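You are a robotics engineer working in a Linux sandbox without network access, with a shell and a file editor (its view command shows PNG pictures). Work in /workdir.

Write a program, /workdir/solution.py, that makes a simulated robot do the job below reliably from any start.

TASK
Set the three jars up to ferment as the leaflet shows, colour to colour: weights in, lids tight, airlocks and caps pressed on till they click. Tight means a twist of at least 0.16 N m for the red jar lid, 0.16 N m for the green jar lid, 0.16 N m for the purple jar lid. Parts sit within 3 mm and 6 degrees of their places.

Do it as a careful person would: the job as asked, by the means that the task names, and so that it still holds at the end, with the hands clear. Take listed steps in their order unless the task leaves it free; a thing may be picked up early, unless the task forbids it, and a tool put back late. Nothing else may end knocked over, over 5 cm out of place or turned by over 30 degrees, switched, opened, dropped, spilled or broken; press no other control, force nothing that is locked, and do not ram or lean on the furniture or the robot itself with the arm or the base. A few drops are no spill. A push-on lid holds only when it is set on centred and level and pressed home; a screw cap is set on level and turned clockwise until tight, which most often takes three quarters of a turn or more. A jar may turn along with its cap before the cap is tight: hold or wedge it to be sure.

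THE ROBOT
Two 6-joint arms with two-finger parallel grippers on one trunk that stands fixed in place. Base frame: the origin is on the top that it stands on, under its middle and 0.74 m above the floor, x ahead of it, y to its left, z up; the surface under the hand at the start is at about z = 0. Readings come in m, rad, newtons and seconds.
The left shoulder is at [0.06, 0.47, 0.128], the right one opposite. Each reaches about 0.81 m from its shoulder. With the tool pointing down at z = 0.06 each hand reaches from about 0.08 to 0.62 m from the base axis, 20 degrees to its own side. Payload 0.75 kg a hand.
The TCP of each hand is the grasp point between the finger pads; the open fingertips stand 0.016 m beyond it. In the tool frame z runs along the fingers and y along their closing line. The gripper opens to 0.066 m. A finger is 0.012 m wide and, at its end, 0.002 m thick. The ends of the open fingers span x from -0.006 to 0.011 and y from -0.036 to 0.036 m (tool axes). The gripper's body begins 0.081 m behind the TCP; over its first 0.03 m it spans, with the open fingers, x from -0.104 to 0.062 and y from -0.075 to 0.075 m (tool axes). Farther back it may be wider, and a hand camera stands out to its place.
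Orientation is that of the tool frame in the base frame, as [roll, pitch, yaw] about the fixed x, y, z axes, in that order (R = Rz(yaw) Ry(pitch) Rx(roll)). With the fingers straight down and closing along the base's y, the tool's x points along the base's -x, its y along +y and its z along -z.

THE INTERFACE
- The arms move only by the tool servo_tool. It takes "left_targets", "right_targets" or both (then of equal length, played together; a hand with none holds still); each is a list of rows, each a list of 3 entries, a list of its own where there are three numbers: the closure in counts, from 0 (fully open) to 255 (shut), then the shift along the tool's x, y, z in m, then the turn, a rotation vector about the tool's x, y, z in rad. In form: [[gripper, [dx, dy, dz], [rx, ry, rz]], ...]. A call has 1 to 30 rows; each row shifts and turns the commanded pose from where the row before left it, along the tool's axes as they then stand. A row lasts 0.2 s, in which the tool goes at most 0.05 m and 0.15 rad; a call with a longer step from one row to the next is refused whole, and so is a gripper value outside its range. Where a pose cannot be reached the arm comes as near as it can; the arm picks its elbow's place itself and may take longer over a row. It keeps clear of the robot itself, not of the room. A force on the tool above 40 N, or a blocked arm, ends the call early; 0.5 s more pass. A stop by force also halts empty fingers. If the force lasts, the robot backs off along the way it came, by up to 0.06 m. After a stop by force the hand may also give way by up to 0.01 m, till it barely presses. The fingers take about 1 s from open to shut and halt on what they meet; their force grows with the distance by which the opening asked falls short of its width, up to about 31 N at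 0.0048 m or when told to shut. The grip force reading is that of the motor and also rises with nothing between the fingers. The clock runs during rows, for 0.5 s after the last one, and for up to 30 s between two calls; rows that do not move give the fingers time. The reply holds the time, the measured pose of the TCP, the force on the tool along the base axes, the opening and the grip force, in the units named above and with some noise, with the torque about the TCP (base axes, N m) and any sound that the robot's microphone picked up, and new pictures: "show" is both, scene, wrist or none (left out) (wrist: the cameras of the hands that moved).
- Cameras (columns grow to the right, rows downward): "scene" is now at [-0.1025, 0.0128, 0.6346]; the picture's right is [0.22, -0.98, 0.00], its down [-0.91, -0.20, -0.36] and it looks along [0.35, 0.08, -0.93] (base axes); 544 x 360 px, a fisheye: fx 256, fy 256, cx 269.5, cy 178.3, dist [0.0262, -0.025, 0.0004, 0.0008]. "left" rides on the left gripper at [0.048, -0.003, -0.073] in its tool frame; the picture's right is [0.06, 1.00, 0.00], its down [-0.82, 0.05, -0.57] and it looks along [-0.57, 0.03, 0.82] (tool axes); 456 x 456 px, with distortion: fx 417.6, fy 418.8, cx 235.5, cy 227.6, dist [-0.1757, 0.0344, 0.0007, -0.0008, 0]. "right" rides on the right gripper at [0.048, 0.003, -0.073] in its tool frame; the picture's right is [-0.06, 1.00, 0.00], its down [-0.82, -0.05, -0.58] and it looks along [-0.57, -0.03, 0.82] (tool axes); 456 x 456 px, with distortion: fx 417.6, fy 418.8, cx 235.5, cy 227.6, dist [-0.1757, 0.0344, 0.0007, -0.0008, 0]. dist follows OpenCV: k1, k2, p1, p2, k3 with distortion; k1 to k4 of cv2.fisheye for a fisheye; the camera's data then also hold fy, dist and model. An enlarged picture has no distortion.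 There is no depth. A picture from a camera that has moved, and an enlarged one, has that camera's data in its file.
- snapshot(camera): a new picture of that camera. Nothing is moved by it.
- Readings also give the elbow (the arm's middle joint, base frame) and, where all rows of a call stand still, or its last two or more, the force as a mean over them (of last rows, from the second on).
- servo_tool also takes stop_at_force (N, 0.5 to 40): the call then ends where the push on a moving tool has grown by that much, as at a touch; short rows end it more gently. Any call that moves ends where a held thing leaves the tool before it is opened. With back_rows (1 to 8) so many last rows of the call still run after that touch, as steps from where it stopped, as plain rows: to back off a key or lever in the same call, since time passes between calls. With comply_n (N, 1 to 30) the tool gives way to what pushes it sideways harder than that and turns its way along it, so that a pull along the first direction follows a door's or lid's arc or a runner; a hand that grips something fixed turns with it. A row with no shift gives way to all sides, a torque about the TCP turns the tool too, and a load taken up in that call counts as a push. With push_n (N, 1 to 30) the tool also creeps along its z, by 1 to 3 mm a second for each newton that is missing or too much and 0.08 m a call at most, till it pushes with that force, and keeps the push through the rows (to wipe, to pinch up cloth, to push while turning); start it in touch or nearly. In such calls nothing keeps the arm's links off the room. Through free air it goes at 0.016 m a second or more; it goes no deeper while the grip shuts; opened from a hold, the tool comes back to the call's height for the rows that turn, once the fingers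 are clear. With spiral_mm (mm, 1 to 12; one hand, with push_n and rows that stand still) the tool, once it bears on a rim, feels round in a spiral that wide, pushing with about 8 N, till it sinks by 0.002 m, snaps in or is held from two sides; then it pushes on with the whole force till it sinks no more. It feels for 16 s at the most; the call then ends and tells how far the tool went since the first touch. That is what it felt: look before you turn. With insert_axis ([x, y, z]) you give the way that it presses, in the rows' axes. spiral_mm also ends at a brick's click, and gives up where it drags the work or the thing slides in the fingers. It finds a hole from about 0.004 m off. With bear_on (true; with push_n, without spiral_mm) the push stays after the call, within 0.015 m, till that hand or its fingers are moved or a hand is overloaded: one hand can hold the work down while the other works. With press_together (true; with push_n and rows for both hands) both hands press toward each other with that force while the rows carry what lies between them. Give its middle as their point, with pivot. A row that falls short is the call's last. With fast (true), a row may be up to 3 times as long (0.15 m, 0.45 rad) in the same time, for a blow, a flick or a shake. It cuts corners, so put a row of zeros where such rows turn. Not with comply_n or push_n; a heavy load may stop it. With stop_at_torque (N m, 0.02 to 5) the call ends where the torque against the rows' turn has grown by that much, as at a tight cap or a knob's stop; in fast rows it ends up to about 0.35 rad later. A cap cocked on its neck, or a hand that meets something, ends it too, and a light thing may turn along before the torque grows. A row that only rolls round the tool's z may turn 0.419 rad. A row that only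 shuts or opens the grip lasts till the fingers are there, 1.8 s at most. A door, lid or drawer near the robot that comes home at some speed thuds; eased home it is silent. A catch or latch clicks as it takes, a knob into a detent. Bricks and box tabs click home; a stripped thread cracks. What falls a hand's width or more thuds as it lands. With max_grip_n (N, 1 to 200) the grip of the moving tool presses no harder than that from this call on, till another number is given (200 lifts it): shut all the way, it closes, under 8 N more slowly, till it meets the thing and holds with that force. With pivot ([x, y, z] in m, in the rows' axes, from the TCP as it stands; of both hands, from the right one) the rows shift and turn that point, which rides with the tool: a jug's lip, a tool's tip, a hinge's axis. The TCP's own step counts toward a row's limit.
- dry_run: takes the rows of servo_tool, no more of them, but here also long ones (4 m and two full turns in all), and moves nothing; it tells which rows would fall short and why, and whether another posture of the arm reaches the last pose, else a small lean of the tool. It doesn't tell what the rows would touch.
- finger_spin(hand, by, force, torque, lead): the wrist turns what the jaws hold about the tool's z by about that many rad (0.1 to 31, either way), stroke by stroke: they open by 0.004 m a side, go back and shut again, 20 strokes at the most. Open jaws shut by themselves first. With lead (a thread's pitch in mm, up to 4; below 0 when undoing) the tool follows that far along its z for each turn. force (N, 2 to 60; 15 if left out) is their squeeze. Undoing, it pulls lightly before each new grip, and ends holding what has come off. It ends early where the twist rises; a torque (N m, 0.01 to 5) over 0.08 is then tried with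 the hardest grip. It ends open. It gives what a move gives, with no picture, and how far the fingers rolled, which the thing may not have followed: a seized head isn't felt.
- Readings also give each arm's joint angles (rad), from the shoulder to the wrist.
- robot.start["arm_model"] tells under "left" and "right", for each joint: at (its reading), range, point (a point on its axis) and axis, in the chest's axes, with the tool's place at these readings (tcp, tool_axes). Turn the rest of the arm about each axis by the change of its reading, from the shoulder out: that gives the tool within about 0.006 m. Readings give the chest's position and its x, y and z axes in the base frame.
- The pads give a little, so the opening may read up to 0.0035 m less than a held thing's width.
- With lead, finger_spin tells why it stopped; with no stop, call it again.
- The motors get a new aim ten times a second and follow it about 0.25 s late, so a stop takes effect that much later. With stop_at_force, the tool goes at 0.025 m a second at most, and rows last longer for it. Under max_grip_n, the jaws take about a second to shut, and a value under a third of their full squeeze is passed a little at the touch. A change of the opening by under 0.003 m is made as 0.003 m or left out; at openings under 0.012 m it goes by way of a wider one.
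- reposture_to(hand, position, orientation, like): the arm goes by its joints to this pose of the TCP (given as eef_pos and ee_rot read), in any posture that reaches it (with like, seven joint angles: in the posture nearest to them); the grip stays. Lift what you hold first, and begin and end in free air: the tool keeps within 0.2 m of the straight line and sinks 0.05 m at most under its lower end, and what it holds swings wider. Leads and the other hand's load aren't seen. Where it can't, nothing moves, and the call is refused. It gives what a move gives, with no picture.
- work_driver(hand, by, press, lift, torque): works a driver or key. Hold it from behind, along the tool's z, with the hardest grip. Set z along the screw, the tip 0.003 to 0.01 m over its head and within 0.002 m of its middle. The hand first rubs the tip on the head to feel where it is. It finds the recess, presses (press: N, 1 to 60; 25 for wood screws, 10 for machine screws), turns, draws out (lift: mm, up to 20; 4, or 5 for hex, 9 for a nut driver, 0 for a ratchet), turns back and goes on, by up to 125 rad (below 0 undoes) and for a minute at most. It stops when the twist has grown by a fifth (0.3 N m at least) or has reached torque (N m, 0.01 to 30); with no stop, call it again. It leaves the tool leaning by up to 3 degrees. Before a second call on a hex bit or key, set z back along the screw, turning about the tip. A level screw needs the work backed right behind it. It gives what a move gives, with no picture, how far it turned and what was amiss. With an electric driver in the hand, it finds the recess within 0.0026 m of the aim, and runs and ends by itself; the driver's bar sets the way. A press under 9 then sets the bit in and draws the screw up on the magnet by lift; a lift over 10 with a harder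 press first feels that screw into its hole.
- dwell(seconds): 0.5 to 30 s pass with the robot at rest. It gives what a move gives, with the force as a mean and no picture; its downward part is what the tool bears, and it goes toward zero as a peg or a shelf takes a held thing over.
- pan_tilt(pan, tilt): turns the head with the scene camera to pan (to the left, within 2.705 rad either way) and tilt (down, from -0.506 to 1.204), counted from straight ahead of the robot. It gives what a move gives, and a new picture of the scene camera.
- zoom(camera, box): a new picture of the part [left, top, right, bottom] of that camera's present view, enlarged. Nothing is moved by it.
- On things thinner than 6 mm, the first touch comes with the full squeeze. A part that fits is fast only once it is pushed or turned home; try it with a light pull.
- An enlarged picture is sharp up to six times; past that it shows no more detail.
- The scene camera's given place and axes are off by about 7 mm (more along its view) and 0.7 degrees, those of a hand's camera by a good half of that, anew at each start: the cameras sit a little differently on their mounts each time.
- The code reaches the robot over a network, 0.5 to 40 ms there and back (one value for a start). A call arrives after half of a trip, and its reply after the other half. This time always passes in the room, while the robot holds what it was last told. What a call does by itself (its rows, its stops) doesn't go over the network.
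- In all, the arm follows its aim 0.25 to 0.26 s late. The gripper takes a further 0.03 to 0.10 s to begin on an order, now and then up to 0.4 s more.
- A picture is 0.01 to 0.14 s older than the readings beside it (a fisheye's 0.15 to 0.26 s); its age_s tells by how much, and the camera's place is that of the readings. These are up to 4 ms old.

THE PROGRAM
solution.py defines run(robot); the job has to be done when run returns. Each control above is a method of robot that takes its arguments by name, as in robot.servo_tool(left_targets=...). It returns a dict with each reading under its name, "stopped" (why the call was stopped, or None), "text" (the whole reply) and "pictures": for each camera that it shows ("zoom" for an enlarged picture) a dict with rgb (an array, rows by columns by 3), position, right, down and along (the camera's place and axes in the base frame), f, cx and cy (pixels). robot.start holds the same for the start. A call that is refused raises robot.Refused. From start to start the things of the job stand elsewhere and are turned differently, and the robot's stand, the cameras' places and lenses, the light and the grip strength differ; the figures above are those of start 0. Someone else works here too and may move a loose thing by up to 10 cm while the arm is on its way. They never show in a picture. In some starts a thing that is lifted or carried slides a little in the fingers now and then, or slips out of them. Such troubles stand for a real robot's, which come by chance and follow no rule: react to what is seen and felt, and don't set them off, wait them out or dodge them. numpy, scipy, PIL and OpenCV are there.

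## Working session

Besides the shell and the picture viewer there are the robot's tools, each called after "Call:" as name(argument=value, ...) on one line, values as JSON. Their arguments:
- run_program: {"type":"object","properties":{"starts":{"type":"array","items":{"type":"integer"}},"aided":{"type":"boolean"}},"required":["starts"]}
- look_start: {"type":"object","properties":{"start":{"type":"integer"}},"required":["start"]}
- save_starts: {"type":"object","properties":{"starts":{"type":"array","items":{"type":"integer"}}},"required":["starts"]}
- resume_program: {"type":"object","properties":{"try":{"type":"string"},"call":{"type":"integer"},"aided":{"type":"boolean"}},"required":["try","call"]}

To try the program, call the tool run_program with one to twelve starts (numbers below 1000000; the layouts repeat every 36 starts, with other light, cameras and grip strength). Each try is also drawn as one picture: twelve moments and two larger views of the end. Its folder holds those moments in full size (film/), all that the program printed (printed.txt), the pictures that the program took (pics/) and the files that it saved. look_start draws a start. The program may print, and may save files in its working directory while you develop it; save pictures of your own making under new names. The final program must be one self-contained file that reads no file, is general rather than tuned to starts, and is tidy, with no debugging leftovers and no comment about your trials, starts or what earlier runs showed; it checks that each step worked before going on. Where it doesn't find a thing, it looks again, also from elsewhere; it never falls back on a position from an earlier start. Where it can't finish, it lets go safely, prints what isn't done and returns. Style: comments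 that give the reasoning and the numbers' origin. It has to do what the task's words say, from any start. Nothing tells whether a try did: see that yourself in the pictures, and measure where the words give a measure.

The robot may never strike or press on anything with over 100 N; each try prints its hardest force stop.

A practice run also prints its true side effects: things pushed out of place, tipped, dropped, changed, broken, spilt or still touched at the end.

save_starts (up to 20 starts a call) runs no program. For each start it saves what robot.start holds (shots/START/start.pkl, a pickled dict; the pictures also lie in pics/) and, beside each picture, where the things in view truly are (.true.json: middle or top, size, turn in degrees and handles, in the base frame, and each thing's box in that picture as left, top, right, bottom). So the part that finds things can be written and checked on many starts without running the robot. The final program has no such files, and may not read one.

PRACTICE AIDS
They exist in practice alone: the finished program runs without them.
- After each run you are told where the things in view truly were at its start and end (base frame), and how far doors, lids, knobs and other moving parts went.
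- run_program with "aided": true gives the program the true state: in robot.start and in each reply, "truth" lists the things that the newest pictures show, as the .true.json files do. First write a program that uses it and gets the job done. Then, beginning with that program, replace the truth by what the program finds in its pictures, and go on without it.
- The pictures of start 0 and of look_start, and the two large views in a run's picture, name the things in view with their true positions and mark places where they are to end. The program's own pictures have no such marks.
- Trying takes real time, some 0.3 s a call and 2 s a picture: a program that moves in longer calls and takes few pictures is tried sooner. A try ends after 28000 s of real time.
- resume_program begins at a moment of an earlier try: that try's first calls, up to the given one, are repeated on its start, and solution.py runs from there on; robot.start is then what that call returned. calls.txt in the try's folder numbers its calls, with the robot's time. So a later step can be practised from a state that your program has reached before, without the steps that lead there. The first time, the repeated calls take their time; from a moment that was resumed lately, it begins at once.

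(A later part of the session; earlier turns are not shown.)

Call:
run_program(starts=[3,5,8,10,11,14,19,21,22,25], aided=true)

```text
start 3: the program ran to its end; ended at 1500 s after 886 calls; force stops 1, the hardest at 40 N; side effects: none; picture: runs/036_start3/film.png
truly, at the start (base frame, m): jar of peppers middle [0.43, 0.425, 0.055], turned -73.0 degrees; glass weight middle [0.163, 0.084, 0.012], turned 109.0 degrees; jar of pickles middle [0.463, 0.147, 0.055], turned 134.0 degrees; glass weight middle [0.22, 0.461, 0.012], turned 20.0 degrees; jar of beets middle [0.309, 0.552, 0.055], turned -52.0 degrees; glass weight middle [0.204, 0.181, 0.012], turned -98.0 degrees; red jar lid middle [0.181, -0.041, 0.011], turned -75.0 degrees; red airlock middle [0.148, -0.332, 0.016], turned -111.0 degrees; red airlock cap middle [0.307, -0.156, 0.007], turned -25.0 degrees; green jar lid middle [0.458, 0.035, 0.011], turned -39.0 degrees; green airlock middle [0.504, -0.232, 0.016], turned 10.0 degrees; green airlock cap middle [0.09, -0.349, 0.007], turned 79.0 degrees; purple jar lid middle [0.359, -0.377, 0.011], turned 178.0 degrees; purple airlock middle [0.285, 0.045, 0.016], turned 88.0 degrees; purple airlock cap middle [0.32, -0.3, 0.007], turned -139.0 degrees; airlock block middle [0.431, -0.231, 0.011], turned -86.0 degrees
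truly, at the end (base frame, m): jar of peppers middle [0.35, 0.155, 0.065], turned 179.0 degrees; jar of pickles middle [0.35, 0.05, 0.065], turned 89.0 degrees; jar of beets middle [0.35, -0.055, 0.065], turned -92.0 degrees; red jar lid middle [0.35, 0.155, 0.118], turned 105.0 degrees; red airlock middle [0.35, 0.155, 0.16], turned -119.0 degrees; red airlock cap middle [0.35, 0.155, 0.198], turned -6.0 degrees; green jar lid middle [0.35, 0.05, 0.118], turned 157.0 degrees; green airlock middle [0.35, 0.05, 0.16], turned 79.0 degrees; green airlock cap middle [0.35, 0.05, 0.198], turned 162.0 degrees; purple jar lid middle [0.35, -0.055, 0.118], turned 27.0 degrees; purple airlock middle [0.35, -0.055, 0.16], turned -104.0 degrees; purple airlock cap middle [0.35, -0.055, 0.198], turned -29.0 degrees
calls 886 pics 287 cpu 189 MB 326 troubles 2 | All three jars are set up. |

start 5: the program ran to its end; ended at 1329 s after 824 calls; force stops 0; side effects: none; picture: runs/036_start5/film.png
truly, at the start (base frame, m): jar of peppers middle [0.281, 0.361, 0.055], turned 8.0 degrees; glass weight middle [0.166, 0.122, 0.012], turned -128.0 degrees; jar of pickles middle [0.399, 0.228, 0.055], turned 39.0 degrees; glass weight middle [0.529, 0.312, 0.012], turned 82.0 degrees; jar of beets middle [0.371, 0.33, 0.055], turned -170.0 degrees; glass weight middle [0.245, 0.147, 0.012], turned 78.0 degrees; red jar lid middle [0.568, -0.296, 0.011], turned 58.0 degrees; red airlock middle [0.467, 0.002, 0.016], turned 40.0 degrees; red airlock cap middle [0.237, -0.025, 0.007], turned 85.0 degrees; green jar lid middle [0.17, -0.142, 0.011], turned -74.0 degrees; green airlock middle [0.388, -0.489, 0.016], turned 173.0 degrees; green airlock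 cap middle [0.272, -0.519, 0.007], turned -124.0 degrees; purple jar lid middle [0.162, -0.257, 0.011], turned 109.0 degrees; purple airlock middle [0.512, -0.429, 0.016], turned 18.0 degrees; purple airlock cap middle [0.466, -0.098, 0.007], turned 150.0 degrees; airlock block middle [0.42, -0.325, 0.011], turned -90.0 degrees
truly, at the end (base frame, m): jar of peppers middle [0.35, 0.105, 0.065], turned -91.0 degrees; jar of pickles middle [0.349, 0.0, 0.065], turned 0.0 degrees; jar of beets middle [0.35, -0.105, 0.065], turned -91.0 degrees; red jar lid middle [0.35, 0.105, 0.118], turned -114.0 degrees; red airlock middle [0.35, 0.105, 0.16], turned -170.0 degrees; red airlock cap middle [0.35, 0.105, 0.198], turned 74.0 degrees; green jar lid middle [0.349, 0.0, 0.118], turned 56.0 degrees; green airlock middle [0.349, 0.0, 0.16], turned -176.0 degrees; green airlock cap middle [0.349, 0.0, 0.198], turned -154.0 degrees; purple jar lid middle [0.35, -0.105, 0.118], turned -83.0 degrees; purple airlock middle [0.35, -0.105, 0.16], turned -49.0 degrees; purple airlock cap middle [0.35, -0.105, 0.198], turned 82.0 degrees; airlock block middle [0.42, -0.325, 0.011], turned -90.0 degrees
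calls 824 pics 254 cpu 142 MB 327 troubles 0 | All three jars are set up. |

start 8: the program ran to its end; ended at 1377 s after 824 calls; force stops 0; side effects: none; picture: runs/036_start8/film.png
truly, at the start (base frame, m): jar of peppers middle [0.116, 0.162, 0.055], turned -61.0 degrees; glass weight middle [0.19, 0.049, 0.012], turned -49.0 degrees; jar of pickles middle [0.373, 0.508, 0.055], turned -63.0 degrees; glass weight middle [0.266, 0.522, 0.012], turned 177.0 degrees; jar of beets middle [0.191, 0.256, 0.055], turned 34.0 degrees; glass weight middle [0.316, 0.324, 0.012], turned 78.0 degrees; red jar lid middle [0.246, -0.142, 0.011], turned -137.0 degrees; red airlock middle [0.123, -0.256, 0.016], turned -34.0 degrees; red airlock cap middle [0.2, 0.126, 0.007], turned 120.0 degrees; green jar lid middle [0.151, -0.36, 0.011], turned -111.0 degrees; green airlock middle [0.399, -0.019, 0.016], turned -64.0 degrees; green airlock cap middle [0.318, -0.384, 0.007], turned 159.0 degrees; purple jar lid middle [0.093, -0.153, 0.011], turned 146.0 degrees; purple airlock middle [0.454, -0.214, 0.016], turned 57.0 degrees; purple airlock cap middle [0.091, 0.043, 0.007], turned -13.0 degrees; airlock block middle [0.37, -0.225, 0.011], turned -90.0 degrees
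truly, at the end (base frame, m): jar of peppers middle [0.3, 0.205, 0.065], turned -92.0 degrees; jar of pickles middle [0.3, 0.1, 0.065], turned 179.0 degrees; jar of beets middle [0.301, -0.005, 0.065], turned 0.0 degrees; red jar lid middle [0.3, 0.205, 0.118], turned 79.0 degrees; red airlock middle [0.3, 0.205, 0.16], turned 69.0 degrees; red airlock cap middle [0.3, 0.205, 0.198], turned 160.0 degrees; green jar lid middle [0.3, 0.1, 0.118], turned -38.0 degrees; green airlock middle [0.3, 0.1, 0.16], turned -170.0 degrees; green airlock cap middle [0.3, 0.1, 0.198], turned 89.0 degrees; purple jar lid middle [0.301, -0.005, 0.118], turned -23.0 degrees; purple airlock middle [0.301, -0.005, 0.16], turned -178.0 degrees; purple airlock cap middle [0.301, -0.005, 0.198], turned 75.0 degrees
calls 824 pics 262 cpu 171 MB 365 troubles 0 | All three jars are set up. |

start 10: the program ran to its end; ended at 1674 s after 922 calls; force stops 0; side effects: none; picture: runs/036_start10/film.png
truly, at the start (base frame, m): jar of peppers middle [0.465, 0.169, 0.055], turned -130.0 degrees; glass weight middle [0.441, 0.372, 0.012], turned 169.0 degrees; jar of pickles middle [0.575, 0.55, 0.055], turned -96.0 degrees; glass weight middle [0.398, 0.525, 0.012], turned -127.0 degrees; jar of beets middle [0.26, 0.245, 0.055], turned -2.0 degrees; glass weight middle [0.248, 0.13, 0.012], turned -32.0 degrees; red jar lid middle [0.303, -0.334, 0.011], turned -111.0 degrees; red airlock middle [0.265, -0.097, 0.016], turned 108.0 degrees; red airlock cap middle [0.127, -0.253, 0.007], turned 77.0 degrees; green jar lid middle [0.412, -0.439, 0.011], turned -27.0 degrees; green airlock middle [0.343, -0.191, 0.016], turned 96.0 degrees; green airlock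 cap middle [0.487, 0.026, 0.007], turned 164.0 degrees; purple jar lid middle [0.165, 0.087, 0.011], turned 6.0 degrees; purple airlock middle [0.413, 0.048, 0.016], turned -101.0 degrees; purple airlock cap middle [0.235, -0.251, 0.007], turned -116.0 degrees; airlock block middle [0.433, -0.211, 0.011], turned -56.0 degrees
truly, at the end (base frame, m): jar of peppers middle [0.35, 0.204, 0.065], turned 180.0 degrees; jar of pickles middle [0.35, 0.1, 0.065], turned 179.0 degrees; jar of beets middle [0.349, -0.005, 0.065], turned -90.0 degrees; red jar lid middle [0.35, 0.204, 0.118], turned -149.0 degrees; red airlock middle [0.35, 0.204, 0.16], turned 63.0 degrees; red airlock cap middle [0.35, 0.204, 0.198], turned 24.0 degrees; green jar lid middle [0.35, 0.1, 0.118], turned -28.0 degrees; green airlock middle [0.35, 0.1, 0.16], turned -142.0 degrees; green airlock cap middle [0.35, 0.1, 0.198], turned 64.0 degrees; purple jar lid middle [0.349, -0.005, 0.118], turned -61.0 degrees; purple airlock middle [0.349, -0.005, 0.16], turned -151.0 degrees; purple airlock cap middle [0.349, -0.005, 0.198], turned 163.0 degrees
calls 922 pics 304 cpu 264 MB 399 troubles 7 | All three jars are set up. |

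start 11: the program ran to its end; ended at 1506 s after 905 calls; force stops 0; side effects: none; picture: runs/036_start11/film.png
truly, at the start (base frame, m): jar of peppers middle [0.436, 0.261, 0.055], turned -72.0 degrees; glass weight middle [0.253, 0.205, 0.012], turned -129.0 degrees; jar of pickles middle [0.189, 0.371, 0.055], turned -161.0 degrees; glass weight middle [0.085, 0.064, 0.012], turned 159.0 degrees; jar of beets middle [0.307, 0.365, 0.055], turned 144.0 degrees; glass weight middle [0.619, 0.279, 0.012], turned -95.0 degrees; red jar lid middle [0.292, -0.307, 0.011], turned -149.0 degrees; red airlock middle [0.255, -0.187, 0.016], turned -175.0 degrees; red airlock cap middle [0.227, -0.037, 0.007], turned 152.0 degrees; green jar lid middle [0.487, 0.034, 0.011], turned -172.0 degrees; green airlock middle [0.471, -0.151, 0.016], turned -83.0 degrees; green airlock cap middle [0.474, -0.052, 0.007], turned -140.0 degrees; purple jar lid middle [0.122, -0.202, 0.011], turned -113.0 degrees; purple airlock middle [0.384, -0.4, 0.016], turned -153.0 degrees; purple airlock cap middle [0.481, -0.11, 0.007], turned 82.0 degrees; airlock block middle [0.461, -0.278, 0.011], turned -107.0 degrees
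truly, at the end (base frame, m): jar of peppers middle [0.351, 0.104, 0.065], turned 180.0 degrees; glass weight middle [0.348, 0.002, 0.106], turned 151.0 degrees; jar of pickles middle [0.349, 0.0, 0.065], turned 90.0 degrees; jar of beets middle [0.35, -0.105, 0.065], turned 179.0 degrees; red jar lid middle [0.351, 0.104, 0.118], turned 51.0 degrees; red airlock middle [0.351, 0.104, 0.16], turned -147.0 degrees; red airlock cap middle [0.351, 0.104, 0.198], turned 132.0 degrees; green jar lid middle [0.349, 0.0, 0.118], turned 46.0 degrees; green airlock middle [0.349, 0.0, 0.16], turned -144.0 degrees; green airlock cap middle [0.349, 0.0, 0.198], turned 170.0 degrees; purple jar lid middle [0.35, -0.105, 0.118], turned 51.0 degrees; purple airlock middle [0.35, -0.105, 0.16], turned 35.0 degrees; purple airlock cap middle [0.35, -0.105, 0.198], turned 42.0 degrees
calls 905 pics 264 cpu 168 MB 326 troubles 0 | All three jars are set up. |

start 14: the program ran to its end; ended at 1384 s after 824 calls; force stops 1, the hardest at 40 N; side effects: none; picture: runs/036_start14/film.png
truly, at the start (base frame, m): jar of peppers middle [0.171, 0.065, 0.055], turned -3.0 degrees; glass weight middle [0.428, 0.072, 0.012], turned 10.0 degrees; jar of pickles middle [0.552, 0.387, 0.055], turned -95.0 degrees; glass weight middle [0.418, 0.26, 0.012], turned -151.0 degrees; jar of beets middle [0.313, 0.256, 0.055], turned 143.0 degrees; glass weight middle [0.177, 0.322, 0.012], turned -168.0 degrees; red jar lid middle [0.157, -0.324, 0.011], turned 60.0 degrees; red airlock middle [0.276, -0.468, 0.016], turned -132.0 degrees; red airlock cap middle [0.25, 0.047, 0.007], turned 94.0 degrees; green jar lid middle [0.216, -0.113, 0.011], turned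 -167.0 degrees; green airlock middle [0.448, -0.181, 0.016], turned 141.0 degrees; green airlock cap middle [0.296, -0.211, 0.007], turned -105.0 degrees; purple jar lid middle [0.32, -0.321, 0.011], turned -77.0 degrees; purple airlock middle [0.498, -0.304, 0.016], turned -14.0 degrees; purple airlock cap middle [0.235, -0.247, 0.007], turned 81.0 degrees; leaflet middle [0.632, 0.106, 0.133], turned -82.0 degrees
truly, at the end (base frame, m): jar of peppers middle [0.35, 0.105, 0.065], turned -91.0 degrees; jar of pickles middle [0.35, 0.0, 0.065], turned -180.0 degrees; jar of beets middle [0.35, -0.105, 0.065], turned -1.0 degrees; red jar lid middle [0.35, 0.105, 0.118], turned 178.0 degrees; red airlock middle [0.35, 0.105, 0.16], turned -167.0 degrees; red airlock cap middle [0.35, 0.105, 0.198], turned 73.0 degrees; green jar lid middle [0.35, 0.0, 0.118], turned -85.0 degrees; green airlock middle [0.35, 0.0, 0.16], turned -161.0 degrees; green airlock cap middle [0.349, 0.0, 0.198], turned 177.0 degrees; purple jar lid middle [0.35, -0.105, 0.118], turned 166.0 degrees; purple airlock middle [0.35, -0.105, 0.16], turned -59.0 degrees; purple airlock cap middle [0.35, -0.105, 0.198], turned 11.0 degrees; airlock block middle [0.42, -0.325, 0.011], turned -90.0 degrees
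calls 824 pics 264 cpu 154 MB 325 troubles 0 | All three jars are set up. |

start 19: the program ran to its end; ended at 1658 s after 1030 calls; force stops 0; side effects: none; picture: runs/036_start19/film.png
truly, at the start (base frame, m): jar of peppers middle [0.317, 0.336, 0.055], turned -159.0 degrees; glass weight middle [0.476, 0.034, 0.012], turned -141.0 degrees; jar of pickles middle [0.118, 0.077, 0.055], turned -109.0 degrees; glass weight middle [0.462, 0.131, 0.012], turned 140.0 degrees; jar of beets middle [0.293, 0.434, 0.055], turned 63.0 degrees; glass weight middle [0.254, 0.16, 0.012], turned 37.0 degrees; red jar lid middle [0.028, -0.24, 0.011], turned 132.0 degrees; red airlock middle [0.062, -0.312, 0.016], turned -106.0 degrees; red airlock cap middle [0.227, -0.037, 0.007], turned 135.0 degrees; green jar lid middle [0.455, -0.098, 0.011], turned -95.0 degrees; green airlock middle [0.345, -0.221, 0.016], turned 170.0 degrees; green airlock cap middle [0.308, -0.387, 0.007], turned 96.0 degrees; purple jar lid middle [0.552, -0.329, 0.011], turned -21.0 degrees; purple airlock middle [0.224, -0.472, 0.016], turned -140.0 degrees; purple airlock cap middle [0.241, -0.294, 0.007], turned -76.0 degrees; airlock block middle [0.42, -0.325, 0.011], turned -90.0 degrees
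truly, at the end (base frame, m): jar of peppers middle [0.349, 0.105, 0.065], turned 90.0 degrees; jar of pickles middle [0.35, 0.0, 0.065], turned -91.0 degrees; jar of beets middle [0.35, -0.105, 0.065], turned 90.0 degrees; red jar lid middle [0.349, 0.105, 0.118], turned -70.0 degrees; red airlock middle [0.349, 0.105, 0.16], turned -161.0 degrees; red airlock cap middle [0.349, 0.105, 0.198], turned 134.0 degrees; green jar lid middle [0.35, 0.0, 0.118], turned 19.0 degrees; green airlock middle [0.35, 0.0, 0.16], turned -176.0 degrees; green airlock cap middle [0.35, 0.0, 0.198], turned 37.0 degrees; purple jar lid middle [0.35, -0.105, 0.118], turned -131.0 degrees; purple airlock middle [0.35, -0.105, 0.16], turned -62.0 degrees; purple airlock cap middle [0.35, -0.105, 0.198], turned -167.0 degrees; airlock block middle [0.42, -0.325, 0.011], turned -90.0 degrees
calls 1030 pics 325 cpu 179 MB 326 troubles 4 | All three jars are set up. |

start 21: the program ran to its end; ended at 1348 s after 807 calls; force stops 0; side effects: none; picture: runs/036_start21/film.png
truly, at the start (base frame, m): jar of peppers middle [0.228, 0.314, 0.055], turned 69.0 degrees; glass weight middle [0.283, 0.438, 0.012], turned -42.0 degrees; jar of pickles middle [0.228, 0.136, 0.055], turned -162.0 degrees; glass weight middle [0.436, 0.242, 0.012], turned -102.0 degrees; jar of beets middle [0.532, 0.378, 0.055], turned -38.0 degrees; glass weight middle [0.419, 0.363, 0.012], turned 170.0 degrees; red jar lid middle [0.455, -0.038, 0.011], turned -76.0 degrees; red airlock middle [0.159, -0.093, 0.016], turned 3.0 degrees; red airlock cap middle [0.495, 0.11, 0.007], turned -21.0 degrees; green jar lid middle [0.316, -0.238, 0.011], turned -27.0 degrees; green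 airlock middle [0.322, -0.155, 0.016], turned -144.0 degrees; green airlock cap middle [0.164, -0.156, 0.007], turned -20.0 degrees; purple jar lid middle [0.249, -0.345, 0.011], turned -153.0 degrees; purple airlock middle [0.468, -0.411, 0.016], turned -21.0 degrees; purple airlock cap middle [0.246, -0.078, 0.007], turned 130.0 degrees; airlock block middle [0.42, -0.275, 0.011], turned -90.0 degrees
truly, at the end (base frame, m): jar of peppers middle [0.35, 0.155, 0.065], turned -1.0 degrees; jar of pickles middle [0.35, 0.05, 0.065], turned 89.0 degrees; jar of beets middle [0.349, -0.055, 0.065], turned -180.0 degrees; red jar lid middle [0.35, 0.155, 0.118], turned -11.0 degrees; red airlock middle [0.35, 0.155, 0.16], turned -160.0 degrees; red airlock cap middle [0.35, 0.155, 0.198], turned -1.0 degrees; green jar lid middle [0.35, 0.05, 0.118], turned -155.0 degrees; green airlock middle [0.35, 0.05, 0.16], turned -163.0 degrees; green airlock cap middle [0.35, 0.05, 0.198], turned 9.0 degrees; purple jar lid middle [0.349, -0.055, 0.118], turned 123.0 degrees; purple airlock middle [0.349, -0.055, 0.16], turned 160.0 degrees; purple airlock cap middle [0.349, -0.055, 0.198], turned -152.0 degrees
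calls 807 pics 261 cpu 153 MB 393 troubles 0 | All three jars are set up. |

start 22: the program ran to its end; ended at 1403 s after 841 calls; force stops 0; side effects: none; picture: runs/036_start22/film.png
truly, at the start (base frame, m): jar of peppers middle [0.57, 0.32, 0.055], turned 149.0 degrees; glass weight middle [0.416, 0.18, 0.012], turned 95.0 degrees; jar of pickles middle [0.341, 0.375, 0.055], turned -153.0 degrees; glass weight middle [0.175, 0.096, 0.012], turned 42.0 degrees; jar of beets middle [0.417, 0.548, 0.055], turned 17.0 degrees; glass weight middle [0.15, 0.307, 0.012], turned 84.0 degrees; red jar lid middle [0.318, -0.462, 0.011], turned 175.0 degrees; red airlock middle [0.506, -0.259, 0.016], turned -20.0 degrees; red airlock cap middle [0.21, -0.05, 0.007], turned 147.0 degrees; green jar lid middle [0.465, -0.014, 0.011], turned 124.0 degrees; green airlock middle [0.461, -0.39, 0.016], turned -2.0 degrees; green airlock cap middle [0.419, -0.189, 0.007], turned -35.0 degrees; purple jar lid middle [0.25, -0.163, 0.011], turned -17.0 degrees; purple airlock middle [0.491, -0.134, 0.016], turned -93.0 degrees; purple airlock cap middle [0.331, -0.268, 0.007], turned 79.0 degrees; airlock block middle [0.416, -0.344, 0.011], turned -92.0 degrees
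truly, at the end (base frame, m): jar of peppers middle [0.35, 0.105, 0.065], turned 89.0 degrees; jar of pickles middle [0.349, 0.0, 0.065], turned 180.0 degrees; jar of beets middle [0.35, -0.105, 0.065], turned -1.0 degrees; red jar lid middle [0.35, 0.105, 0.118], turned 76.0 degrees; red airlock middle [0.35, 0.105, 0.16], turned -163.0 degrees; red airlock cap middle [0.35, 0.105, 0.198], turned 177.0 degrees; green jar lid middle [0.349, 0.0, 0.118], turned -77.0 degrees; green airlock middle [0.349, 0.0, 0.16], turned 178.0 degrees; green airlock cap middle [0.349, 0.0, 0.198], turned -64.0 degrees; purple jar lid middle [0.35, -0.105, 0.118], turned 44.0 degrees; purple airlock middle [0.35, -0.105, 0.16], turned 172.0 degrees; purple airlock cap middle [0.35, -0.105, 0.198], turned 79.0 degrees; airlock block middle [0.416, -0.344, 0.011], turned -92.0 degrees
calls 841 pics 262 cpu 155 MB 326 troubles 0 | All three jars are set up. |

start 25: the program ran to its end; ended at 1347 s after 800 calls; force stops 0; side effects: none; picture: runs/036_start25/film.png
truly, at the start (base frame, m): jar of peppers middle [0.172, 0.115, 0.055], turned -58.0 degrees; glass weight middle [0.283, 0.33, 0.012], turned -5.0 degrees; jar of pickles middle [0.224, 0.233, 0.055], turned 60.0 degrees; glass weight middle [0.355, 0.21, 0.012], turned 159.0 degrees; jar of beets middle [0.033, 0.174, 0.055], turned 71.0 degrees; glass weight middle [0.033, 0.306, 0.012], turned 6.0 degrees; red jar lid middle [0.525, -0.259, 0.011], turned -148.0 degrees; red airlock middle [0.417, -0.235, 0.016], turned 42.0 degrees; red airlock cap middle [0.196, -0.142, 0.007], turned 161.0 degrees; green jar lid middle [0.437, -0.01, 0.011], turned -74.0 degrees; green airlock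 middle [0.095, -0.279, 0.016], turned -93.0 degrees; green airlock cap middle [0.103, -0.006, 0.007], turned -111.0 degrees; purple jar lid middle [0.433, -0.122, 0.011], turned 84.0 degrees; purple airlock middle [0.382, -0.136, 0.016], turned 72.0 degrees; purple airlock cap middle [0.139, -0.114, 0.007], turned -46.0 degrees; leaflet middle [0.616, 0.013, 0.133], turned -89.0 degrees
truly, at the end (base frame, m): jar of peppers middle [0.3, 0.055, 0.065], turned -92.0 degrees; jar of pickles middle [0.3, -0.05, 0.065], turned 89.0 degrees; glass weight middle [0.298, -0.155, 0.106], turned -76.0 degrees; jar of beets middle [0.3, -0.155, 0.065], turned -1.0 degrees; red jar lid middle [0.3, 0.055, 0.118], turned 12.0 degrees; red airlock middle [0.3, 0.055, 0.16], turned -173.0 degrees; red airlock cap middle [0.3, 0.055, 0.198], turned 161.0 degrees; green jar lid middle [0.3, -0.05, 0.118], turned -164.0 degrees; green airlock middle [0.3, -0.05, 0.16], turned 109.0 degrees; green airlock cap middle [0.3, -0.05, 0.198], turned 180.0 degrees; purple jar lid middle [0.3, -0.155, 0.118], turned -37.0 degrees; purple airlock middle [0.3, -0.155, 0.16], turned -36.0 degrees; purple airlock cap middle [0.3, -0.155, 0.198], turned -25.0 degrees; airlock block middle [0.37, -0.375, 0.011], turned -90.0 degrees
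calls 800 pics 260 cpu 167 MB 326 troubles 0 | All three jars are set up. |
```

```bash
cd /workdir && ls && wc -l src/*.py
```

```text
build.sh
old
pics
runs
shots
solution.py
src
start0
tmp
   179 src/a_geometry.py
   121 src/b_view.py
   134 src/c_shapes.py
   229 src/d_arm.py
   133 src/e_world.py
   286 src/f_find.py
   196 src/g_route.py
   202 src/h_plan.py
   248 src/i_hands.py
   243 src/j_fit.py
   229 src/k_job.py
  2200 total
```

```bash
cd /workdir && for s in 10 19 3; do echo "=== $s"; grep PRINT runs/036_start$s/log.txt; done; cat tmp/lg.sh
```

```text
=== 10
[462 839] PRINT purple lid: the purple lid is not where it was
[683 1245] PRINT purple airlock: there is no way to take the purple airlock
[711 1310] PRINT purple airlock: no clear way for the left arm
[711 1310] PRINT no clear way for the left arm
[711 1310] PRINT no clear way for the left arm
[711 1310] PRINT no clear way for the left arm
[711 1310] PRINT no clear way for the left arm
[914 1674] PRINT All three jars are set up.
=== 19
[124 260] PRINT green jar: the green jar is not where it was
[549 931] PRINT green lid: the fingers slipped off the green lid
[743 1275] PRINT red airlock: the red airlock needs another hold
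[879 1470] PRINT red cap: the red cap did not click
[1022 1658] PRINT All three jars are set up.
=== 3
[603 1081] PRINT red airlock: no clear way for the right arm
[791 1386] PRINT green cap: no clear way for the right arm
[878 1500] PRINT All three jars are set up.
#!/bin/bash
# lg.sh RUN_S [grep -v pattern]: log without noise
sed '/Traceback/,$d' /workdir/runs/${1/_/_start}/log.txt | grep -v "${2:-ZZZ}" | sed 's/  */ /g; s/weight for the \([a-z]*\) jar/\1 W/g; s/tilt est/tilt/' | cut -c1-170
```

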